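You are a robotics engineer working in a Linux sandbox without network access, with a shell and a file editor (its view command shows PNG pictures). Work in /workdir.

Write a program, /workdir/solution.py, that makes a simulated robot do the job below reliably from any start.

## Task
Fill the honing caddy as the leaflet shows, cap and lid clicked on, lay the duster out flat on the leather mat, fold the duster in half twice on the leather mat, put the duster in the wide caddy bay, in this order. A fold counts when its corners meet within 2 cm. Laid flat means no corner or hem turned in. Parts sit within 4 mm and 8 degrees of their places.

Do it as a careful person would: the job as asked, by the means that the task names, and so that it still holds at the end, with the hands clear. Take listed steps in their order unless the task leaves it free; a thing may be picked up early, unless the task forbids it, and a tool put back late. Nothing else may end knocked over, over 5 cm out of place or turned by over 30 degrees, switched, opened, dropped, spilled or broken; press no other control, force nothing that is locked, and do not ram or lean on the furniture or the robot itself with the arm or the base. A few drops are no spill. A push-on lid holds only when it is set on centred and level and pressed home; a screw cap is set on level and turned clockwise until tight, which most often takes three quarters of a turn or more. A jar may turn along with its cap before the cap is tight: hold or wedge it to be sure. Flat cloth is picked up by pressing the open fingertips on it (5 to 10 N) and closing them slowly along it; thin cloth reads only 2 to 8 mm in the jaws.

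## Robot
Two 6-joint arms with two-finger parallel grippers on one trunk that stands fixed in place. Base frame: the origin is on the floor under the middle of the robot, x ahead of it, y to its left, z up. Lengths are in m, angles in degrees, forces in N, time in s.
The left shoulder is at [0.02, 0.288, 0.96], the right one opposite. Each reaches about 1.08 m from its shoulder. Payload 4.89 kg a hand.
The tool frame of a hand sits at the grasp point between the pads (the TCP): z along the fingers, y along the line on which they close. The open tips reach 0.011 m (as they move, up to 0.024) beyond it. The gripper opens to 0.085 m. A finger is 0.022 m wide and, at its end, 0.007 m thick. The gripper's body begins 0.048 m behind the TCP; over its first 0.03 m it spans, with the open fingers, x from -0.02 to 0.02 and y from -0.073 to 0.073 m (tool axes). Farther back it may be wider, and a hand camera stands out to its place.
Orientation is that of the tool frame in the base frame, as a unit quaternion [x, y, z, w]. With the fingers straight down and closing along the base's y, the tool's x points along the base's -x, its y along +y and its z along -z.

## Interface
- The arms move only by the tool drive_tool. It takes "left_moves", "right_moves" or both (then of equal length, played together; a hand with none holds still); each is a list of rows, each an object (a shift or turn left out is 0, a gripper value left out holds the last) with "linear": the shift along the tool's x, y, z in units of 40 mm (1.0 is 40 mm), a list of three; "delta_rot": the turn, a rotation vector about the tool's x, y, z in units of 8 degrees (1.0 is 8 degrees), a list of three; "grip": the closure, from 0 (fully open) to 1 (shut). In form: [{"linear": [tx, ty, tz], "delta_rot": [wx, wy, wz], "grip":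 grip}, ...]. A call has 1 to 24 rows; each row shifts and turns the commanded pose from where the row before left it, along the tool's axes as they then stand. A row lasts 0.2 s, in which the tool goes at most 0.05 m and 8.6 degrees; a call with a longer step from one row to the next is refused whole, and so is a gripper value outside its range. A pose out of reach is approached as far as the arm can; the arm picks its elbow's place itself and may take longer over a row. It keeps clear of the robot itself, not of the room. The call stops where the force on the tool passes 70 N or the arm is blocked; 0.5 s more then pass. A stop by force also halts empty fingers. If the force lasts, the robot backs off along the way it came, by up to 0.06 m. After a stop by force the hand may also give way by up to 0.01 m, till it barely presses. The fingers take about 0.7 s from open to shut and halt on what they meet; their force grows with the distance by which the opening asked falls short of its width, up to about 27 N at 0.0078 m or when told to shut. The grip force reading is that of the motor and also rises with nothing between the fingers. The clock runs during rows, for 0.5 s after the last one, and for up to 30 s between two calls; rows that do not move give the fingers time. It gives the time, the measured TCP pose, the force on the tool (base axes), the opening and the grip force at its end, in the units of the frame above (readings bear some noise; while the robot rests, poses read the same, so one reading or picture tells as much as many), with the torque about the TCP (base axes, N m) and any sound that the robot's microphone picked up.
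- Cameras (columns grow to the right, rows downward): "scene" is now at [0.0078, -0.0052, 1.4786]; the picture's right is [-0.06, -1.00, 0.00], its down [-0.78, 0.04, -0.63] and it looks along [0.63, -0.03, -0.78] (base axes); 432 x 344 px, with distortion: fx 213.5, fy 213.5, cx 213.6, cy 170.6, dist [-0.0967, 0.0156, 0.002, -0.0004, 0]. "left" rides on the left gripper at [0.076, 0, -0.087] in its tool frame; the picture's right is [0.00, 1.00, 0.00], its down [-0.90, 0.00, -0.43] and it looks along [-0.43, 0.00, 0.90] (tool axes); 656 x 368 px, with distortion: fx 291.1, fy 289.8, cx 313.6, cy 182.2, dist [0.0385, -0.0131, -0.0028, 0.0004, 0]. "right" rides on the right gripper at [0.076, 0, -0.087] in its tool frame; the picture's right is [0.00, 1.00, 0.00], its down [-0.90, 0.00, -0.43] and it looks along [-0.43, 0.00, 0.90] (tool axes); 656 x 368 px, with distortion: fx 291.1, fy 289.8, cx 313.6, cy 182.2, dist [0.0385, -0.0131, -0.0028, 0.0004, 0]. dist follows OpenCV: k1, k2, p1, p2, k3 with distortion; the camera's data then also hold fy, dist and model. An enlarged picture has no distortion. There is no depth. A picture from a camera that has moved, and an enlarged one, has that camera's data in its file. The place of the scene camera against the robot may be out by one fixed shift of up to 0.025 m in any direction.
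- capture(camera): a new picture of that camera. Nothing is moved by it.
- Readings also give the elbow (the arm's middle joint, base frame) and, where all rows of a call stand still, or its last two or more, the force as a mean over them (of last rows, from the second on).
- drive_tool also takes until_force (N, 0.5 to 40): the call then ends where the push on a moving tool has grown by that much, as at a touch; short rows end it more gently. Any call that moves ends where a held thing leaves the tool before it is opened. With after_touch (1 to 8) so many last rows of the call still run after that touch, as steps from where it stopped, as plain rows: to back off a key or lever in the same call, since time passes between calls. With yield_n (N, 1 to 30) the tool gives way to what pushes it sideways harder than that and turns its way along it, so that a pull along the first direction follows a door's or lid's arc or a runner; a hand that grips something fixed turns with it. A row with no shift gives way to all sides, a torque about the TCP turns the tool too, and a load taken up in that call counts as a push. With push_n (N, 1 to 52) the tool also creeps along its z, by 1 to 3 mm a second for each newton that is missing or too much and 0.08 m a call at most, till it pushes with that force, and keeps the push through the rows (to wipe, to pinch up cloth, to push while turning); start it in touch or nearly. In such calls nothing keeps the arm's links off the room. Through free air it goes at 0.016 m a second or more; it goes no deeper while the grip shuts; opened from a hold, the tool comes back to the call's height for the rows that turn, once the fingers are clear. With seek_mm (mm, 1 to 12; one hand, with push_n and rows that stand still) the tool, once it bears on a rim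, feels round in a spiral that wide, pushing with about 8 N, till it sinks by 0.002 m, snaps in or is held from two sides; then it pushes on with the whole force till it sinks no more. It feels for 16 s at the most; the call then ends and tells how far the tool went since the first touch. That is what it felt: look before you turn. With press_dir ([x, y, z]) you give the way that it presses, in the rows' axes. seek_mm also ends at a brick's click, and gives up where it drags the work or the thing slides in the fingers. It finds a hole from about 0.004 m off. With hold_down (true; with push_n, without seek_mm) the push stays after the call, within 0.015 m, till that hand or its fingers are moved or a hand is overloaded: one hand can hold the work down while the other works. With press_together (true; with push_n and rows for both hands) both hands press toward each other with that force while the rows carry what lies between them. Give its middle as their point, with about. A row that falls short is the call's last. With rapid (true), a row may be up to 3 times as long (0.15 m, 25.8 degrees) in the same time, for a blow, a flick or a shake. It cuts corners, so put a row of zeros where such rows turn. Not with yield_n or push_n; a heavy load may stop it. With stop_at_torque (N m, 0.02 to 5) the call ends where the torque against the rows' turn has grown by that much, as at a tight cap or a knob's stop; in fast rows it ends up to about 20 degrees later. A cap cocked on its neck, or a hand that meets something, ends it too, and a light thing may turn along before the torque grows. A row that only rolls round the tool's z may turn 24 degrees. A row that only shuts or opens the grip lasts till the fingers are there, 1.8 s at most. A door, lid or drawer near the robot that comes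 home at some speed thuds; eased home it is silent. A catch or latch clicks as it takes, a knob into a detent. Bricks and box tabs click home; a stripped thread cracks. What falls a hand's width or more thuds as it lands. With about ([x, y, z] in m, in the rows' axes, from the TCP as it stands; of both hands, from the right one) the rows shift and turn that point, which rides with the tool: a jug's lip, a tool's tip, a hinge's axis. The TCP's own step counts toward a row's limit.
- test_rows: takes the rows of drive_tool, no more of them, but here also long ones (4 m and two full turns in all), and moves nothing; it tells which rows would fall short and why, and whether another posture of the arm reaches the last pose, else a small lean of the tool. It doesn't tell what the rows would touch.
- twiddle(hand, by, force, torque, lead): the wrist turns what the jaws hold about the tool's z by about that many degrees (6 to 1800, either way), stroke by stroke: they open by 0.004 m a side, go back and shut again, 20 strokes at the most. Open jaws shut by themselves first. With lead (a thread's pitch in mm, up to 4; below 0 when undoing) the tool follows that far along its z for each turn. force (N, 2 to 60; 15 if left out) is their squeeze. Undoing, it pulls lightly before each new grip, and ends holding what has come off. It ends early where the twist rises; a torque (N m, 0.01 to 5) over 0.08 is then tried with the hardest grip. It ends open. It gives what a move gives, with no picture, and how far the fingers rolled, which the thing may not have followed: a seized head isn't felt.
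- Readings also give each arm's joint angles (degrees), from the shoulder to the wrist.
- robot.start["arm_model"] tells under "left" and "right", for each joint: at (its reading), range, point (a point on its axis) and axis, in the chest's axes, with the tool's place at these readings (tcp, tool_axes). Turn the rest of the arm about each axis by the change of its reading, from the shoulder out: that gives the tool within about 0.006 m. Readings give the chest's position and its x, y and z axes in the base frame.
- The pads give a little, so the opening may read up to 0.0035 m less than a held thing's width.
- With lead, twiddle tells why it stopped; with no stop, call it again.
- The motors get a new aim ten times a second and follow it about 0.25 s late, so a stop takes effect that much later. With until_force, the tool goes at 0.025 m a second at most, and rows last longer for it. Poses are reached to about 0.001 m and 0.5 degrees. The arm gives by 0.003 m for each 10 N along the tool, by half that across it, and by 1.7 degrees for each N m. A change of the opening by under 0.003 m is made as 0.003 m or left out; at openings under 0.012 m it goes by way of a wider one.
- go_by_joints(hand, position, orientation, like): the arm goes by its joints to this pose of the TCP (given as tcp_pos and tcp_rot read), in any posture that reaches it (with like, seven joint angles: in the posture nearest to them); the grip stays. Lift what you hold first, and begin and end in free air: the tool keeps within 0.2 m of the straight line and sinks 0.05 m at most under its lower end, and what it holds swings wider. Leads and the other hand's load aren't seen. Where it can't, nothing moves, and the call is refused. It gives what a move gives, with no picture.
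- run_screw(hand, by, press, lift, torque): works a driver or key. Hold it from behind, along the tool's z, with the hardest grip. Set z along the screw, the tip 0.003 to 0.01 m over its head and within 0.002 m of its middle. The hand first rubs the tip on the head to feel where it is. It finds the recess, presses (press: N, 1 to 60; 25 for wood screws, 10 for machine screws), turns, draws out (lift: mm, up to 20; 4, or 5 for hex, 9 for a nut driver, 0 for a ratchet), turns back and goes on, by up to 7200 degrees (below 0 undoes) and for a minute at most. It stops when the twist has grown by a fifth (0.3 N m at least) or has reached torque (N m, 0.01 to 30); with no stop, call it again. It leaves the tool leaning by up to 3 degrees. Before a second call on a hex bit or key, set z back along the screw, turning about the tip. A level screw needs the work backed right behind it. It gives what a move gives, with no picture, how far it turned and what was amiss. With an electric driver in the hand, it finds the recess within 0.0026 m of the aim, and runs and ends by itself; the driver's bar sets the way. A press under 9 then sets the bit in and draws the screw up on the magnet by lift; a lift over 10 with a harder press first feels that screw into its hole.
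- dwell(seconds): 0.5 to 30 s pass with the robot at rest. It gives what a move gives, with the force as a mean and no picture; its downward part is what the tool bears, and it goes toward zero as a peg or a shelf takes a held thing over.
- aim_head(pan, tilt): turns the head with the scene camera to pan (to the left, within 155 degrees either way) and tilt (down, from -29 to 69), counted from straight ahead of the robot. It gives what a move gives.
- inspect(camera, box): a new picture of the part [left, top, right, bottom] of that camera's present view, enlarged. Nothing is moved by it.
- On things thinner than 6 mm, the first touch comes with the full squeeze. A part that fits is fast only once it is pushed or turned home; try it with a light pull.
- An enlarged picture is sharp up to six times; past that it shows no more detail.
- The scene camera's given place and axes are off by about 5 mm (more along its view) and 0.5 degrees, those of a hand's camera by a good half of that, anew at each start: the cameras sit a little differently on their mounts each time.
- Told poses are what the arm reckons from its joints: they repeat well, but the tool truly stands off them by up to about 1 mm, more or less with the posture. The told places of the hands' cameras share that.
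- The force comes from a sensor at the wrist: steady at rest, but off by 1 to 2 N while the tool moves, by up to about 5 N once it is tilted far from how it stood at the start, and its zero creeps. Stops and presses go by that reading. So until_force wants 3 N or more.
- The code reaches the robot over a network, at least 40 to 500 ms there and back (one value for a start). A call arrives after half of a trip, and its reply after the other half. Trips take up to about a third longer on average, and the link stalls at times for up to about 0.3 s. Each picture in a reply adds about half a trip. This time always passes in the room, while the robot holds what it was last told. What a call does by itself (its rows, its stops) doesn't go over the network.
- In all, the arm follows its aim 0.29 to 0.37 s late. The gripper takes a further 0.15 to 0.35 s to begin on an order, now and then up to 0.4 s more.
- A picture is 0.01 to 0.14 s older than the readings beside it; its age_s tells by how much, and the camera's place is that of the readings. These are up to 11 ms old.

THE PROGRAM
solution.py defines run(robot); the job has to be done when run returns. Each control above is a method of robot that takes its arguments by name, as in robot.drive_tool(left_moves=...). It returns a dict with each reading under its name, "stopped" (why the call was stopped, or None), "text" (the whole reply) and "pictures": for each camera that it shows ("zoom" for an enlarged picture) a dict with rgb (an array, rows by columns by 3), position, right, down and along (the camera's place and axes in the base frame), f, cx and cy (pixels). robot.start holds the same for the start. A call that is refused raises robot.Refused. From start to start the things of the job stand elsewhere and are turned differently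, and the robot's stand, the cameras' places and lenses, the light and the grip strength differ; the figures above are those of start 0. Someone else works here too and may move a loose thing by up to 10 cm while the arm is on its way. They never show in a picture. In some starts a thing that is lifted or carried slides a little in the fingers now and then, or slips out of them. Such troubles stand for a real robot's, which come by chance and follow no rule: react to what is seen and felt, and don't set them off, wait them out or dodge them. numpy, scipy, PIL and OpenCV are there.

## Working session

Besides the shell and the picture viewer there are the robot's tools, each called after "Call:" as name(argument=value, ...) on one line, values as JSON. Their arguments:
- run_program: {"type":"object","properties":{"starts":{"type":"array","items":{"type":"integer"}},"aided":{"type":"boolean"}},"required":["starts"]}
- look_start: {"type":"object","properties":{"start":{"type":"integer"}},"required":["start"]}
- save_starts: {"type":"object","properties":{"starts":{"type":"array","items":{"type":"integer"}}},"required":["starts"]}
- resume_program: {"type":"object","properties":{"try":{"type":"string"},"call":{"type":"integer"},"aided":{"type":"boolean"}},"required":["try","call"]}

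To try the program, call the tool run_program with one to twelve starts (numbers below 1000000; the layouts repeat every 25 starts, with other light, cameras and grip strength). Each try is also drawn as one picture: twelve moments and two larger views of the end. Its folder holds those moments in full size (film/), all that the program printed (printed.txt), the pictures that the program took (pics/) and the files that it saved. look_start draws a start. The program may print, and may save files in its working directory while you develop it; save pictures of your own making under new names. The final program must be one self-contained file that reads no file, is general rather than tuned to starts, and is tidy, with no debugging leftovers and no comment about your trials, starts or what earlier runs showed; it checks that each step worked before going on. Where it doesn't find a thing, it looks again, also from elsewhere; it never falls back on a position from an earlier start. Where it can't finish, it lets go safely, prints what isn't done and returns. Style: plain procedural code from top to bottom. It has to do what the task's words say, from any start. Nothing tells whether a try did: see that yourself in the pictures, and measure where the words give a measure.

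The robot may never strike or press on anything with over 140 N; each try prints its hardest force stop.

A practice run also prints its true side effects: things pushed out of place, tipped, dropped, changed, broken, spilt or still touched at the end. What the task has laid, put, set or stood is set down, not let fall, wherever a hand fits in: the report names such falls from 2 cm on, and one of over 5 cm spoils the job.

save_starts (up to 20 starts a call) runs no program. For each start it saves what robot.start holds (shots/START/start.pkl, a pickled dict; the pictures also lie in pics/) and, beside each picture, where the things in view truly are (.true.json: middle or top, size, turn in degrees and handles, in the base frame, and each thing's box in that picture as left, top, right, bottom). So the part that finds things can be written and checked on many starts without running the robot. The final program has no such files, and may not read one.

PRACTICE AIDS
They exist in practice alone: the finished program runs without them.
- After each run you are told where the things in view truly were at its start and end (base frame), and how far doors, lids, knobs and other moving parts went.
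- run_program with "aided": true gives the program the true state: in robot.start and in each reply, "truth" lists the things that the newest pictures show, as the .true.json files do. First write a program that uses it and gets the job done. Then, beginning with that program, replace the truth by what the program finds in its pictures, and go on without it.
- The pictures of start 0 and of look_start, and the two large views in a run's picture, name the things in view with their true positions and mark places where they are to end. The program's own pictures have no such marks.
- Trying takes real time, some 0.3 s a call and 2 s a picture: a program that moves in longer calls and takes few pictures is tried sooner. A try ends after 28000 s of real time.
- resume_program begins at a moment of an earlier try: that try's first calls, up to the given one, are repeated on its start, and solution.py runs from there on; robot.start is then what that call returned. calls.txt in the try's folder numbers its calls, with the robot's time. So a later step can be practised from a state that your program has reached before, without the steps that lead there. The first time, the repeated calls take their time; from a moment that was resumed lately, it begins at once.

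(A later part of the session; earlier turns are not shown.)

```bash
cd /workdir; wc -l src/*.py dev/*.py; cat src/k_cloth.py
```

```text
    181 src/a_kin.py
    141 src/b_move.py
     74 src/c_cam.py
     59 src/d_colour.py
    108 src/e_things.py
    252 src/f_see.py
    122 src/g_survey.py
    148 src/h_plan.py
    288 src/i_parts.py
    167 src/j_cloth_see.py
    417 src/k_cloth.py
     19 src/z_run.py
     26 dev/cloth1.py
     20 dev/cloth2.py
     31 dev/clothlib.py
     37 dev/col1.py
     15 dev/col2.py
     24 dev/full.py
     79 dev/hook.py
     62 dev/main1.py
     36 dev/main2.py
     49 dev/meas1.py
     23 dev/meas2.py
     30 dev/meas3.py
      2 dev/snap.py
     21 dev/survey1.py
     42 dev/survey2.py
     17 dev/t_corner.py
     21 dev/t_corner2.py
     15 dev/t_hem.py
     15 dev/t_kin.py
     13 dev/t_lay.py
     28 dev/t_paint.py
     30 dev/t_plan.py
      8 dev/t_r3.py
      4 dev/t_r4.py
     10 dev/t_r5.py
      7 dev/t_r6.py
     13 dev/t_reach.py
     16 dev/t_reach2.py
     12 dev/t_route.py
     14 dev/t_seat.py
     36 dev/t_see.py
     13 dev/t_side.py
     20 dev/t_side2.py
     16 dev/t_side3.py
      4 dev/which.py
     65 dev/x1.py
     15 dev/x2.py
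     21 dev/x_R.py
     22 dev/x_stow.py
   2908 total


# ---------------------------------------------------------------- handling the duster

ALONG, BACK = np.eye(3)[:2]
HANDS = {"right": 1, "left": -1}
PINCH_OPENING, PINCH_INSET, CREASE_OPENING, ROLL_OPENING, ROLL_DEPTH = 0.072, 0.013, 0.042, 0.046, 0.016
THINNEST = 0.0014
TIME_ALLOWED = 4500
STILL = {"linear": [0, 0, 0]}
FOLD_STOPS = [(0.02, 0.13, 0.1), (0.13, 0.128, 0.4), (0.11, 0.11, 0.4), (0.055, 0.09, 0.6), (-0.052, 0.012, 1.2)]
STOW_STOPS = [(0.078, 0.134, 0.15), (0.06, 0.106, 0.15), (0.02, 0.082, 0.3)]
ENDS = [[(-0.03, 0.05, 0.45), (-0.057, 0.022, 0.55)], [(-0.02, 0.055, 0.7), (-0.046, 0.022, 1.0)]]
VAR = {"inset": 0.02, "gap": 0.0, "end": ENDS[0]}
DRAW_ROOM = (0.25, 0.165, 0.18, 0.205)


def on_top(point, height=0.0):
    """The point at this height above the mat or the bare bench, whichever is there."""
    return flat(point, height + MAT_THICK * (np.abs(point[:2]).max() < MAT_HALF))


def is_level(start, end, spare):
    """Whether a strip of this half width lies all on the mat or all on the bare bench."""
    strip = np.vstack([np.linspace(start, end, 6) + side * spare * leftward(unit(end - start)) for side in (-1, 1)])
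    return np.ptp([on_top(point)[2] for point in strip]) == 0 and within(np.eye(4), BENCH_TOP, strip).all()


def hand_at(job, place, camera_side, pointing=0.0):
    """The tool pose with the shut fingertips at this place, and the fingers pointing down and so much aside."""
    return job["bench"] @ pose(place, tool_axes(pointing - UP, camera_side)) @ pose(-tip_reach(0) * UP)


def hand_on(job, place, camera_side, lean=0.0):
    """The tool pose with the fingertips bearing on this place, and the wrist leaning to the camera's side."""
    T = hand_at(job, on_top(place), camera_side, -lean * camera_side)
    return T @ pose([-0.011 * np.sign(lean), 0, 0])


def hand_under(job, place, way, lean, opening, roll=0.0):
    """The tool pose with the tip of the lower finger at this place, and the fingers leaning to point this way."""
    axes = tool_axes(lean * way - UP, -leftward(way)) @ turn(UP, roll)
    return job["bench"] @ pose(place, axes) @ pose([0, -opening / 2, -tip_reach(opening)])


def to_shoulder(job, hand, place):
    return unit(flat(apply(inverse(job["bench"]), ARM_BASE * [1, HANDS[hand], 1]) - place))


def fingertips(job, T):
    return apply(inverse(job["bench"]) @ T, tip_reach(0) * UP)


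def abreast(job, stops, spacing, across=-BACK, aside=0.0):
    """Paths of both hands side by side, through stops: how far ahead of the mat's middle, how high, how leaning."""
    splay, ahead = np.clip(6 * (0.2 - spacing), 0, 0.6), leftward(across)
    splays = {"left": splay * across[0] / 2, "right": splay * (1 - across[0] / 2)}
    return {hand: [hand_at(job, flat(far * ahead + (side * spacing / 2 - aside) * across, height + 0.01 * splays[hand]),
                           side * across, lean * ahead - side * splays[hand] * np.hypot(1, lean) * across) for far, height, lean in stops]
            for hand, side in HANDS.items()}


def is_clear(job, paths, opening):
    """Whether the arms can go through these poses together, clear of the room and of each other."""
    solids, last = obstacles(job, ["mat", "duster"]), {}
    legs = len(next(iter(paths.values()))) - 1
    for at in np.linspace(0, legs, 4 * legs + 1):
        balls = []
        for hand, path in paths.items():
            joints = solve_arm(hand, blend(path[int(at)], path[min(int(at) + 1, legs)], at % 1), 5)
            if joints is None or np.abs(joints - last.get(hand, joints)).max() > 90:
                return False
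            last[hand] = joints
            balls.append(arm_balls(hand, joints, opening if at == 0 else 0.0))
        if distance_to(solids, np.vstack(balls) * [1, 1, 1, 1.1] + [0, 0, 0.006, 0]) < 0.003:
            return False
        if len(balls) == 2 and distance_between(*balls) < 0:
            return False
    return True


def wrench(job, hand):
    return np.array([force(job, hand), job["now"][hand + "_ft_torque"]]) @ tcp(job, hand)[:3, :3]


def touch_down(job, poses, opening):
    """Sets the fingertips on the cloth; gives what each wrist read just before, or None if it couldn't get there."""
    poses = {hand: poses[hand] @ pose((tip_reach(0) - tip_reach(opening)) * UP) for hand in HANDS if hand in poses}
    if not get_to(job, {hand: shifted(T, 0.07 * UP) for hand, T in poses.items()}, opening):
        return None
    drive(job, {hand: [shifted(T, 0.015 * UP)] for hand, T in poses.items()}, step=0.02, rest=2)
    free = {hand: wrench(job, hand) for hand in poses}
    for hand, T in poses.items():
        drive(job, {hand: [shifted(T, -0.003 * UP)]}, step=0.004, until_force=5)
    return free


def has_cloth(job, hands, thickest=0.012):
    """Whether the shut jaws of each hand hold cloth; if not, they all let go."""
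    held = [gap(job, hand) for hand in hands]
    if min(held) < THINNEST or max(held) > thickest:
        unpinch(job, hands, max(held) + 0.03)
        return False
    return True


def pinch(job, poses, opening=PINCH_OPENING):
    """Presses both open fingertips evenly on the cloth and gathers it; tells whether each hand holds some."""
    free = touch_down(job, poses, opening)
    if free is None:
        return False
    uneven = dict.fromkeys(poses, 0.0)
    for _ in range(5):
        rows = {hand + "_moves": [{"delta_rot": [-0.12 * share, 0, 0]}, STILL, STILL, STILL] for hand, share in uneven.items()}
        note(job, job["robot"].drive_tool(**rows, push_n=8))
        for hand in poses:
            push, torque = wrench(job, hand) - free[hand]
            uneven[hand] = float(np.clip((torque[0] + tip_reach(opening) * push[1]) / min(push[2], -4) / (opening / 2 + 0.004), -1, 1))
        if max(map(abs, uneven.values())) < 0.3:
            break
    for _ in range(4):
        count = int(max(gap(job, hand) for hand in poses) / 0.008) + 2
        rows = {hand + "_moves": [{"grip": closure(width * (width > 0.013))} for width in np.linspace(gap(job, hand), 0, count)[1:]]
                + [STILL] * 2 for hand in poses}
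        if not note(job, job["robot"].drive_tool(**rows, push_n=8))["stopped"]:
            break
    rise(job, poses, 0.008, step=0.004, rest=1)
    return has_cloth(job, poses)


def roll_up(job, hand, place, inward, run, side=1):
    """Rolls all plies of a folded edge up into the jaws; tells whether they hold it."""
    if not touch_down(job, {hand: hand_on(job, place, side * leftward(inward))}, ROLL_OPENING):
        return False
    step = (run / 9 / 0.04 * job["bench"][:3, :3] @ inward @ tcp(job, hand)[:3, :3]).tolist()
    rows = [{"linear": step, "grip": closure(width)} for width in np.minimum(np.linspace(0.078, 0.014, 9), ROLL_OPENING)]
    note(job, job["robot"].drive_tool(**{hand + "_moves": [STILL] * 2 + rows + [STILL]}, push_n=6))
    rise(job, [hand], 0.005)
    grip(job, hand, VAR["gap"] * (hand == "right"))
    return has_cloth(job, [hand])


def unpinch(job, hands, opening=0.03):
    """Opens leaning fingers upward and upright ones to both sides, and draws them off the cloth."""
    poses = {hand: tcp(job, hand) for hand in hands}
    poses = {hand: T @ pose([0, opening / 2 * np.clip(3 * T[2, 1], -1, 1), 0]) for hand, T in poses.items()}
    drive(job, {hand: [T] for hand, T in poses.items()}, step=opening / 4, openings=dict.fromkeys(hands, opening), rest=2)
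    away = {hand: -0.09 * T[2, 1] * flat(T[:3, 1]) for hand, T in poses.items()}
    drive(job, {hand: [shifted(T, away[hand] + 0.015 * UP), shifted(T, away[hand] + 0.06 * UP)] for hand, T in poses.items()}, step=0.015)


def trail(job, paths, step=0.02):
    """Trails the held cloth along these paths; if the hands are stopped on the way, they set it down there."""
    stopped = drive(job, paths, step=step, rest=1)
    if stopped:
        rise(job, paths, 0.02 - min(fingertips(job, tcp(job, hand))[2] for hand in paths), step=0.005, until_force=6)
        unpinch(job, paths)
    return not stopped


def smooth_out(job, way):
    """Undoes both pinches: the front fingertips press on the cloth's last strip and draw it this way as they open."""
    widths, rows = np.minimum(np.arange(0.014, 0.122, 0.005), 0.084), {}
    for first in (STILL, {"grip": closure(widths[0])}):
        note(job, job["robot"].drive_tool(left_moves=[first], right_moves=[first]))
        for hand in HANDS:
            rise(job, [hand], -0.016, step=0.003, until_force=4)
    for hand in HANDS:
        axes = job["bench"][:3, :3].T @ tcp(job, hand)[:3, :3]
        front = np.column_stack([0 * widths, np.sign(way @ axes[:, 1]) * widths / 2, tip_reach(widths)])
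        rows[hand + "_moves"] = [STILL] * 2 + [{"linear": ((0.005 * way @ axes - shift) / 0.04).tolist(), "grip": closure(width)}
                                               for shift, width in zip(np.diff(front, axis=0), widths[1:])] + [STILL]
    note(job, job["robot"].drive_tool(**rows, push_n=6))
    rise(job, HANDS, 0.06, step=0.015)


def corner_holds(job, hand, corner, side):
    """Ways to pinch the cloth near a corner, best on this one of its two hems."""
    tip, inward, hem = corner["tip"], corner["inward"], corner["hems"][side]
    holds = [(cost + 1.5 * (corner["runs"][side] < 0.06), tip + 0.06 * hem + (1 - 2 * side) * inset * leftward(hem), hem, inset, 0.15)
             for cost, inset in ((0, PINCH_INSET), (0.4, 0.028), (1.0, 0.043))] + [(1, tip + 0.043 * inward, inward, 0.03, 0.19)]
    if corner["angle"] < 62:
        holds = [(1, tip + 0.022 * inward, leftward(inward), 0.015, 0.22), (3, tip + 0.043 * inward, inward, 0.03, 0.19)]
    holds = [{"cost": cost + 2 * abs(lean), "pose": hand_on(job, place, way * leftward(line), lean), "inset": inset, "drop": drop}
             for cost, place, line, inset, drop in holds if is_level(place - 0.043 * line, place + 0.043 * line, 0.012)
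             for way in (1, -1) for lean in (0, 0.25, -0.25, 0.5, -0.5)]
    return [hold for hold in holds if is_clear(job, {hand: [hold["pose"]]}, PINCH_OPENING)]


def plan_lay(job, cloth, mistrust):
    """How both hands take the duster up by two neighbouring corners, and which way they trail it, the same face up."""
    corners, options = cloth_corners(cloth), []
    holds = {(k, hand, side): corner_holds(job, hand, corner, side) for k, corner in enumerate(corners) for hand in HANDS for side in (0, 1)}
    doubts = [corner["doubt"] + mistrust(corner["tip"]) for corner in corners]
    for (i, first), (k, second) in itertools.permutations(enumerate(corners), 2):
        span, side = second["tip"] - first["tip"], np.roll(cloth["rim"], -first["at"], 0)[:second["at"] - first["at"]]
        doubt = (doubts[i] + doubts[k] + 230 * max(0, norm(span) - SIDE - 0.005) + 12 * abs(len(side) / 1000 - SIDE)
                 + 50 * np.max((side - first["tip"]) @ leftward(unit(span))))
        for hands in itertools.permutations(HANDS):
            for A, B in itertools.product(holds[i, hands[0], 0], holds[k, hands[1], 1]):
                twist = 2 + (A["pose"][:3, 0] - B["pose"][:3, 0]) @ job["bench"][:3, :3] @ unit(span)
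                options.append((1.5 * doubt + A["cost"] + B["cost"] + 1.5 * twist, dict(zip(hands, (A, B))), -HANDS[hands[0]]))
    for _, pair, toward in sorted(options, key=lambda option: option[0])[:1500]:
        spacing = norm(fingertips(job, pair["left"]["pose"]) - fingertips(job, pair["right"]["pose"])) - 0.01
        drop = max(hold["drop"] for hold in pair.values())
        tops = abreast(job, [(0, drop + 0.04, 0.9)], spacing)
        paths = {hand: [hold["pose"], shifted(hold["pose"], 0.03 * UP), shifted(blend(hold["pose"], tops[hand][0], 0.3), 0.06 * UP), tops[hand][0]]
                 for hand, hold in pair.items()}
        if is_clear(job, paths, PINCH_OPENING):
            return {"paths": paths, "toward": toward, "drop": drop, "aside": (pair["right"]["inset"] - pair["left"]["inset"]) / 2}
    return None


def lay(job, plan):
    """Takes the duster up, stretches it, trails it out on the mat and turns its last strip outward."""
    toward, drop = plan["toward"], plan["drop"]
    if not pinch(job, {hand: path[0] for hand, path in plan["paths"].items()}):
        return False
    job["cloth near"] = MAT_CORNERS
    top = (0, drop + 0.04, 0.9)
    if not trail(job, {hand: path[2:] for hand, path in plan["paths"].items()}, 0.03):
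        return False
    drive(job, abreast(job, [top], SIDE - 0.01), step=0.0025, until_force=3)
    spacing = norm(fingertips(job, tcp(job, "right")) - fingertips(job, tcp(job, "left"))) - 0.005
    stops = [top] + [(-0.135 * toward, drop + height, 0.75 - 0.25 * toward) for height in (0.02, -0.01)]
    stops += [(far * toward + (drop - 0.15) * (toward - 1) / 2, height, lean * (0.44 * toward + 0.06))
              for far, height, lean in ((-0.005, 0.045, 0.6), (0.038, 0.038, 1), (0.022, 0.013, 1), (0.025, 0.013, -0.24))]
    if not trail(job, abreast(job, stops, spacing, aside=plan["aside"] - 0.015), 0.025):
        return False
    smooth_out(job, toward * ALONG)
    return True


def draws(job, hems):
    """Ways to draw the duster by a straight hem, so that what is slack or tucked under behind it comes out.

    Each is its gain, the hem's number, two points of the hem and where they are to go."""
    for k, hem in enumerate(hems):
        way, along, repeats = heading(90 * k - 90), heading(90 * k), job["pulls"].count(k)
        lack = max(hems[k - 2]["fault"], *(SIDE - hems[k - flank]["length"] for flank in (1, 3)))
        here, aside = hem["ends"].mean(0) @ way, hem["ends"].mean(0) @ along
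        wish = SIDE / 2 if lack < 0.009 else 0.14 if here + 2 * lack < 0.145 else min(here + 2 * lack + 0.025, DRAW_ROOM[k])
        shares = np.array([[-1], [1]]) * (0.3 if repeats == 1 and lack < 0.015 else 0.5)
        for far in (wish, min(wish, 0.157)):
            gain = min(lack - 0.005, (far - here) / 2) + 0.3 * (SIDE / 2 - here) - max(0, hem["fault"] - 0.007) - 0.002 * max(0, hem["skew"] - 2)
            if gain > 0.003 and far > np.max(hem["ends"] @ way) and hem["fault"] < 0.014 and hem["length"] > 0.19 and repeats < 3:
                middle = far * way + (aside - np.clip(aside, (here - far) / 10, (far - here) / 10)) * along
                yield (gain / (1 + repeats), k, hem["ends"].mean(0) + shares * np.diff(hem["ends"], axis=0),
                       middle + shares * min(SIDE + 0.002, norm(hem["ends"][1] - hem["ends"][0]) + 0.015) * along)


def stretches(hems):
    """Ways to pull two corners apart that lie too near to each other, in the same form as the draws."""
    for i, k in itertools.combinations(range(4), 2):
        ends = np.array([hems[i]["ends"][0], hems[k]["ends"][0]])
        lack = (np.sqrt(2) * SIDE if k - i == 2 else SIDE - 0.003) - norm(ends[1] - ends[0])
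        yield lack, STRETCH, ends, ends + np.outer((-1, 1), (lack / 2 + 0.004) * unit(ends[1] - ends[0]))


def plan_pull(job, cloth):
    """The most useful stretch or draw that the arms can make: its number, and the paths of both hands."""
    hems, middle = hems_of(cloth), cloth["rim"].mean(0)
    is_open = on_mat(cloth) and max(hem["fault"] for hem in hems) < 0.0135 and misfit(cloth, SIDE) < 0.022
    options = stretches(hems) if is_open and job["pulls"][-2:] != [STRETCH] * 2 else draws(job, hems)
    for (_, number, ends, goals), lean, swing in itertools.product(sorted(options, key=lambda option: -option[0]), (0.15, 0.45, 0.8, 1.2), (0, -30)):
        paths = {}
        for hand, k in zip(HANDS, np.argsort(ends @ (BACK - ALONG / 2))):
            heel, camera_side = 0.008 * unit(flat(goals[k] - ends[k])), turn(UP, swing) @ to_shoulder(job, hand, ends[k])
            places = np.linspace(ends[k], goals[k], int(norm(goals[k] - ends[k]) / 0.008) + 3) + 0.019 * unit(middle - ends[k])
            paths[hand] = [shifted(hand_on(job, place - heel, camera_side, lean), job["bench"][:3, :3] @ heel) for place in places]
        if is_clear(job, {hand: [path[0], path[-1]] for hand, path in paths.items()}, 0.0):
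            return number, paths
    return None


def pull(job, paths):
    """Presses the shut fingertips on the cloth and draws it along."""
    if touch_down(job, {hand: path[0] for hand, path in paths.items()}, 0.0):
        sunk = {hand: (tcp(job, hand)[2, 3] - path[0][2, 3] - 0.0005) * UP for hand, path in paths.items()}
        drive(job, {hand: [shifted(T, sunk[hand]) for T in path[1:]] for hand, path in paths.items()}, step=0.012, push_n=6, rest=1)
        rise(job, paths, 0.06, step=0.02)


def fetch_back(job, cloth):
    """Pinches the duster wherever the right hand gets at it, and trails it onto the mat."""
    depth = ndimage.distance_transform_edt(cloth["area"])
    places = cloth["origin"] + flat(np.argwhere(depth > min(25, 0.8 * depth.max()))[:, ::-1]) / 1000
    away = -to_shoulder(job, "right", places.mean(0))
    for height, place in itertools.product((0, BAY[2], SHAPES["caddy"]["height"]), job["chance"].choice(places, 40)):
        camera_side = heading(job["chance"].uniform(0, 360))
        path = [shifted(hand_on(job, place, camera_side, 0.3 * (camera_side @ away < -0.7)), height * UP)]
        path += [hand_at(job, stop, camera_side, 0.6 * away) for stop in (flat(place, 0.28), (0.05, 0, 0.28), (0.05, 0, 0.15), (-0.05, 0, 0.025))]
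        if is_clear(job, {"right": path}, PINCH_OPENING):
            if pinch(job, {"right": path[0]}) and trail(job, {"right": path[1:]}, 0.03):
                unpinch(job, ["right"])
                job["cloth near"] = MAT_CORNERS
            return


def flatten(job, cloth):
    """One step toward a flat duster: a pull if it lies nearly open, or else a new lay."""
    plan = len(job["pulls"]) < np.interp(share_shown(cloth), (0.7, 0.9, 0.97), (0, 3, 9)) and plan_pull(job, cloth)
    if plan:
        job["pulls"].append(plan[0])
        pull(job, plan[1])
        job["cloth near"] = np.vstack([cloth["rim"], *(fingertips(job, path[-1]) for path in plan[1].values())])
        return
    toward = job["laid toward"]
    front = np.max(toward * cloth["rim"][:, 0])
    plan = plan_lay(job, cloth, lambda tip: (toward * tip[0] > front - 0.07) + job["chance"].uniform(0, min(job["lays"] / 5, 1.5)))
    job.update({"pulls": [], "lays": job["lays"] + 1, "laid toward": plan["toward"] if plan and lay(job, plan) else 0})
    if not plan:
        fetch_back(job, cloth)


def fold_once(job, cloth):
    """Pinches up the middle line at both side hems and lays the two halves down on one another."""
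    right, left = (on_edge(cloth, hem["corners"].mean(0), hem["outward"]) for hem in hems_of(cloth)[::2])
    across, spacing = unit(right - left), norm(right - left) - 2 * PINCH_INSET
    poses = {hand: hand_on(job, (left + right + side * spacing * across) / 2, side * across) for hand, side in HANDS.items()}
    paths = {hand: [shifted(poses[hand], 0.08 * UP)] + path for hand, path in abreast(job, FOLD_STOPS, spacing - 0.002).items()}
    if pinch(job, poses, CREASE_OPENING, 1.0) and trail(job, paths, 0.015):
        unpinch(job, HANDS)


def carry_over(job, fold, inward, ahead, spacing):
    """Paths on which both hands turn the near end of the halved duster over, about this point on its folded edge."""
    paths = {"left": [], "right": []}
    for angle, slack, right_lean, left_lean in ((25, 0.002, 0.8, 1.6), (45, 0.004, 0.4, 2.2), (70, 0.006, 0.3, 2.5), (90, 0.006, 0.3, 2.5),
                                                (110, 0.006, 0.3, 2.2), (135, 0.005, 0.3, 2), (155, 0.003, 0.3, 1.6), (173, 0, 0.3, 1.2)):
        spoke, short = turn(-inward, angle) @ -ahead, np.interp(angle, (110, 155), (0, 0.009))
        hub = fold + 0.004 * angle / 180 * inward
        paths["left"].append(hand_under(job, hub + (0.101 - slack) * spoke + ROLL_DEPTH * inward, inward, left_lean, 0, 180 - angle))
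        place = hub + (0.09 - slack - short) * spoke + spacing * inward - 0.008 * unit(right_lean * ahead - UP)
        paths["right"].append(hand_under(job, place, ahead, right_lean, 0.003))
    return paths


def fold_again(job, cloth):
    """The left hand lifts the near end by its fold, the right one slides in under it to the hems, and both turn it over."""
    hems = hems_of(cloth)[1]
    inward, ahead = hems["outward"], leftward(hems["outward"])
    corner = on_edge(cloth, hems["corners"][0] - 0.118 * inward + 0.022 * ahead, inward)
    corner = flat(corner - 0.022 * ahead, MAT_THICK)
    spacing = max(0.09, (hems["corners"][0] - corner) @ inward - 0.023)
    frame = pose(corner, np.column_stack([inward, ahead, UP]))

    def left(*place, lean=1.2):
        return hand_under(job, apply(frame, place), inward, lean, 0, 180)

    def right(*place, opening=0.04, roll=0):
        return hand_under(job, apply(frame, place), ahead, 1.2, opening, roll)

    if not (get_to(job, {"right": right(0.06, -0.08, 0.04)}, 0.04) and roll_up(job, "left", corner + 0.02 * ahead, inward, 0.036)
            and trail(job, {"left": [left(0.018, 0.02, 0.012, lean=0.8), left(0.026, 0.026, 0.045)]}, 0.01)):
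        return
    drive(job, {"right": [right(0.038, far, 0.013, roll=35) for far in (-0.02, 0.022)]}, step=0.012, rest=1)
    if not trail(job, {"right": [right(0.07, 0.024, 0.009, roll=10), right(spacing, 0.024, 0.008)],
                       "left": [left(0.022, 0.024, 0.035), left(ROLL_DEPTH, 0.02, 0.012)]}, 0.008):
        return
    drive(job, {"right": [right(spacing, 0.024, 0.009, opening=0.003)]}, step=0.006, openings={"right": 0}, rest=3)
    paths = carry_over(job, corner + (hems["length"] / 2 - 0.001) * ahead, inward, ahead, spacing)
    if has_cloth(job, HANDS) and trail(job, paths, 0.012):
        T, way = tcp(job, "right"), job["bench"][:3, :3] @ ahead
        drive(job, {"right": [shifted(T, 0.022 * way + 0.002 * UP)]}, step=0.006, openings={"right": 0.045}, rest=1)
        drive(job, {"right": [shifted(T, 0.05 * way + height * UP) for height in (0.004, 0.04)]}, step=0.008, rest=1)
        unpinch(job, ["left"])


def plan_stow(job, held, inward):
    """How the right hand lifts the folded duster over all in the way and trails it out in the bay: its camera's side and its path."""
    caddy = inverse(job["bench"]) @ job["things"]["caddy"]
    bay, backs = apply(caddy, BAY), [caddy[:3, :3] @ heading(angle) for angle in range(0, 360, 90)]
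    way_there, solids = apply(job["bench"], flat(np.linspace(held, bay, 20))), stack_solids(things_as_solids(job, ["caddy"]))
    top = 0.157 if distances(solids, way_there + 0.085 * UP).min() > 0.08 else 0.242
    for back, least, side in itertools.product(sorted(backs, key=lambda back: -back @ inward), (0, 0.2, 0.4, 0.6, 0.8), (1, -1)):
        middle = bay - (QUARTER / 2 - VAR["inset"] - 0.004) * leftward(back)
        stops = [(held + far * inward, inward, height, lean) for far, height, lean in ((0, 0.03, 0.2), (0.02, 0.082, 0.1), (0.03, top, 0))]
        stops += [(middle + far * back, back, height, lean) for far, height, lean in [(0.04, top, 0.1)] + STOW_STOPS + VAR["end"]]
        path = [hand_at(job, flat(place, height), side * leftward(way), max(lean, least) * way) for place, way, height, lean in stops]
        away = shifted(path[-1], job["bench"][:3, :3] @ flat(-0.025 * back, 0.02))
        if is_clear(job, {"right": path}, 0.0) and is_clear(job, {"right": [away]}, 0.03):
            return side, path
    return 0, None


def stow(job, cloth):
    """Takes the folded duster by its last fold, near the hems so that its corners keep together, and lays it in the wide bay."""
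    find_caddy(job, survey(job, [apply(inverse(job["bench"]), job["things"]["caddy"][:3, 3])[0]]))
    fold = hems_of(cloth)[0]
    inward = -fold["outward"]
    place = on_edge(cloth, fold["corners"][1] + VAR["inset"] * leftward(inward), inward)
    side, path = plan_stow(job, place + ROLL_DEPTH * inward, inward)
    if path and roll_up(job, "right", place, inward, 0.03, side) and trail(job, {"right": path}, 0.015):
        unpinch(job, ["right"])
        job["cloth near"] = apply(inverse(job["bench"]) @ job["things"]["caddy"], box_corners(BAY, BAY_HALF))


# What the duster is to become, step by step: the move that leads there, the check of it, and the height of its outline then.
STAGES = [("laid flat", flatten, is_flat, 0.003), ("folded once", fold_once, is_halved, 0.005),
          ("folded twice", fold_again, is_quartered, 0.008), ("put in the bay", stow, is_stowed, 0.013)]


def tend_duster(job):
    """Takes the duster through its stages, looking after each move and starting anew after a mishap; gives how many it passed."""
    done = 0
    while job["now"]["time"] < TIME_ALLOWED:
        cloth = see_cloth(job, STAGES[done][3])
        if cloth is None:
            break
        done = next((stage + 1 for stage in (done, max(done - 1, 0)) if STAGES[stage][2](job, cloth)), 0)
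        if done == len(STAGES):
            break
        if done:
            job.update({"pulls": [], "lays": 0, "laid toward": 0})
        STAGES[done][1](job, cloth)
    return done
```

```bash
cd /workdir; cat src/j_cloth_see.py; cat src/z_run.py
```

```text
# ---------------------------------------------------------------- seeing the duster (places count from the mat's middle)

SIDE, QUARTER = 0.245, 0.12
MAT_HALF, MAT_THICK = 0.153, 0.003
MAT_CORNERS = box_corners(0, (0.14, 0.14, 0))
BAY, BAY_HALF = np.array([-0.074, 0, 0.008]), np.array([0.092, 0.095, 0])
STRETCH = -1


def flat(points, height=0.0):
    points = np.asarray(points, float)[..., :2]
    return np.concatenate([points, np.full_like(points[..., :1], height)], -1)


def leftward(way):
    return np.cross(UP, flat(way))


def cloth_map(job, views, middle, level):
    """The duster as seen from straight above, a pixel to the millimetre, or None."""
    origin = flat(middle, level) - [0.28, 0.28, 0]
    grid = apply(job["bench"], origin + flat(np.dstack(np.meshgrid(*[np.arange(560) / 1000] * 2))))
    pixels = [project(view, grid) for view in views]
    clear = np.array([sample(clear_area(view), at) > 0.99 for view, at in zip(views, pixels)])
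    yellow = np.array([sample(cloth_patch(view).astype(np.float32), at) > 0.5 for view, at in zip(views, pixels)])
    area = np.all(yellow | ~clear, axis=0) & np.any(yellow & clear, axis=0)
    if area.sum() < 4000:
        return None
    rim = max(cv2.findContours(area.astype(np.uint8), cv2.RETR_EXTERNAL, cv2.CHAIN_APPROX_NONE)[0], key=len)[:, 0]
    whole = ndimage.binary_erosion(clear.any(0), iterations=3)[rim[:, 1], rim[:, 0]].all()
    rim = ndimage.gaussian_filter1d(rim.astype(float), 1.2, axis=0, mode="wrap")
    marks = np.concatenate([[0], np.cumsum(norm(np.diff(rim, axis=0)))])
    rim = np.column_stack([np.interp(np.arange(marks[-1]), marks, column) for column in rim.T])
    shade = np.array([np.log(sample(view["rgb"], at).mean(2) + 4) for view, at in zip(views, pixels)])
    return {"origin": origin, "area": area, "raised": np.any(yellow & clear, axis=0) & ~area, "shade": shade,
            "rim": origin + flat(rim) / 1000, "whole": whole}


def rest_hands(job, hands):
    for hand in hands:
        if norm(tcp(job, hand)[:3, 3] - REST[hand][:3, 3]) > 0.02:
            travel(job, hand, REST[hand], 0.03, ignore=["duster"])


def get_to(job, goals, opening):
    """Takes free hands to their goals, if need be in the other order and by way of their resting places."""
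    for order in ([*goals], [*goals][::-1], [*goals]):
        if all(travel(job, hand, goals[hand], opening, ignore=["duster"]) for hand in order):
            return True
        rest_hands(job, 2 * order)
    return False


def see_cloth(job, level):
    """Looks at the duster from two sides, first where it should lie and then all round; None if it isn't found."""
    bench, around = job["bench"], job["cloth near"]
    rest_hands(job, ["left"])
    for middle, half in (((around.min(0) + around.max(0)) / 2, np.ptp(around, axis=0) / 2 + 0.03),
                         ((0, -0.15, 0), (0.3, 0.26, 0)), ((0.1, -0.05, 0), (0.35, 0.3, 0))):
        points = apply(bench, box_corners(flat(middle, 0.01), flat(half, 0.01)))
        views = [go_and_look(job, "right", points, 0.27 + half[1], bench[:3, :3] @ (slant, 0.15, -1)) for slant in (-0.2, 0.2)]
        cloth = cloth_map(job, [view for view in views if view], middle, level) if any(views) else None
        if cloth and cloth["whole"]:
            note_heap(job, next(filter(None, views)))
            return cloth
    return None


def near(cloth, point, reach):
    rows, columns = np.ogrid[:560, :560]
    x, y = 1000 * (point - cloth["origin"])[:2]
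    return np.hypot(columns - x, rows - y) < 1000 * reach


def creases(cloth):
    """How sharply the brightness changes at each place inside the duster."""
    slopes = [ndimage.gaussian_gradient_magnitude(shade, 1.3) for shade in cloth["shade"]]
    return np.mean(slopes, axis=0) * ndimage.binary_erosion(cloth["area"], iterations=5)


def straight_run(side):
    """How far a stretch of the outline keeps straight, and its way."""
    length = 25
    while length + 5 < len(side) and np.ptp(side[3:length + 5] @ leftward(unit(side[length + 5] - side[3]))) < 0.003 + length / 30000:
        length += 5
    return length / 1000, unit(side[min(length, 90)] - side[4])


def cloth_corners(cloth):
    """The points of the outline that may be true corners, in their order round it, each with its two hems."""
    rim, found, lines = cloth["rim"], [], creases(cloth)

    def angles(reach):
        before, after = unit(np.roll(rim, reach, 0) - rim), unit(np.roll(rim, -reach, 0) - rim)
        return np.degrees(np.arctan2(np.cross(before, after)[:, 2], (before * after).sum(1))) % 360

    close, wide = angles(6), angles(24)
    blunt = 0.4 * close + 0.6 * wide
    for k in np.flatnonzero((blunt == ndimage.minimum_filter1d(blunt, 51, mode="wrap")) & (blunt < 140)):
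        runs, hems = zip(*[straight_run(rim[(k + way * np.arange(245)) % len(rim)]) for way in (-1, 1)])
        inward = unit(rim[k - 24] + rim[(k + 24) % len(rim)] - 2 * rim[k])
        tip = rim[k] - 0.002 * inward
        odds = (lines[near(cloth, tip, 0.04)].sum() / 20 + 1.35 * np.log(10 + cloth["raised"][near(cloth, tip, 0.025)].sum())
                + max(0, wide[k] - 90) / 20 - 12 * norm(tip - rim.mean(0)) - 6)
        found.append({"tip": tip, "inward": inward, "hems": hems, "runs": runs, "angle": wide[k], "at": k, "doubt": np.logaddexp(0, odds)})
    return found


def hems_of(cloth):
    """The four sides of a duster that lies more or less foursquare, anticlockwise from the one at the bench's front."""
    rim = cloth["rim"]
    angle = wrap(cv2.minAreaRect((1000 * rim[:, :2]).astype(np.float32))[2], 90)
    marks = [np.argmax(rim @ heading(angle + diagonal)) for diagonal in (-135, -45, 45, 135, -135)]
    sides = [rim[first - np.arange((first - last) % len(rim) + 1)] for first, last in zip(marks, marks[1:])]
    trunks = [side[len(side) // 7:len(side) - len(side) // 7] for side in sides]
    skews = [np.clip(wrap(bearing(np.linspace(-1, 1, len(trunk)) @ trunk) - angle - 90 * k), -30, 30) for k, trunk in enumerate(trunks)]
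    outwards = np.array([heading(angle + skew + 90 * k - 90) for k, skew in enumerate(skews)])
    fars = np.array([trunk.mean(0) @ way for trunk, way in zip(trunks, outwards)])
    corners = flat([np.linalg.solve(outwards[[k - 1, k], :2], fars[[k - 1, k]]) for k in (0, 1, 2, 3, 0)], rim[0, 2])
    blunt = norm(corners - rim.mean(0)) - norm(rim[marks] - rim.mean(0))
    return [{"ends": side[[0, -1]], "corners": corners[k:k + 2], "outward": outwards[k], "length": norm(corners[k + 1] - corners[k]),
             "skew": abs(skews[k] - np.median(skews)), "fault": max(np.ptp(side @ outwards[k]), *blunt[k:k + 2])} for k, side in enumerate(sides)]


def on_edge(cloth, place, inward):
    """The point of the outline that lies in line with this place, and near it."""
    rim = cloth["rim"] - place
    return place + np.mean(rim[np.argsort(np.abs(rim @ leftward(inward)) + norm(rim))[:16]] @ inward) * inward


def share_shown(cloth):
    return cloth["area"].sum() / (1000 * SIDE) ** 2


def misfit(cloth, side):
    """How far the duster's outline is from a square with straight sides of this length."""
    return max(max(hem["fault"], abs(hem["length"] - side)) for hem in hems_of(cloth))


def on_mat(cloth):
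    return np.abs(cloth["rim"][:, :2]).max() < MAT_HALF


def is_flat(job, cloth):
    """Whether the duster lies on the mat with every hem and corner out, and square enough to be folded."""
    a, b, c, d = (hem["ends"][0] for hem in hems_of(cloth))
    shear = abs(norm(a - c) - norm(b - d))
    return on_mat(cloth) and misfit(cloth, SIDE + 0.003) < 0.0115 and shear < 0.0065 + 0.002 * job["pulls"].count(STRETCH)


def is_halved(job, cloth):
    """Whether it lies on the mat in half; a ply that stood out would make it longer or wider than that."""
    near_end, hems, _, _ = hems_of(cloth)
    width, length = (np.ptp(cloth["rim"] @ way) for way in (hems["outward"], leftward(hems["outward"])))
    return (on_mat(cloth) and hems["fault"] < 0.01 and hems["length"] > 0.236 and length < 0.256 and width < 0.132
            and near_end["length"] > 0.106 and share_shown(cloth) > 0.45)


def is_quartered(job, cloth):
    return on_mat(cloth) and misfit(cloth, QUARTER) < 0.013


def is_stowed(job, cloth):
    in_bay = within(job["things"]["caddy"], (BAY - BAY_HALF, BAY + BAY_HALF), apply(job["bench"], cloth["rim"]))
    return in_bay.all() and misfit(cloth, QUARTER) < 0.015


# ---------------------------------------------------------------- the job

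def new_job(robot):
    return {"robot": robot, "now": robot.start, "things": {}, "seated": [], "heap": [], "paint": {}, "heard": [],
            "pulls": [], "lays": 0, "laid toward": 0, "chance": np.random.default_rng(0),
            "mount error": {camera: np.eye(4) for camera in ("left", "right", "scene")}}


def run(robot):
    job = new_job(robot)
    if not get_to_know(job):
        print("Not done: anything, as the caddy and the mat weren't found.")
        return
    done = tend_duster(job) if fill_caddy(job) else 0
    rest_hands(job, 2 * [*HANDS])
    undone = [name + " in its place" for name in SEATS if name not in job["seated"]] + ["duster " + stage[0] for stage in STAGES[done:]]
    print("Not done: " + ", ".join(undone) + "." if undone else "Done.")
```

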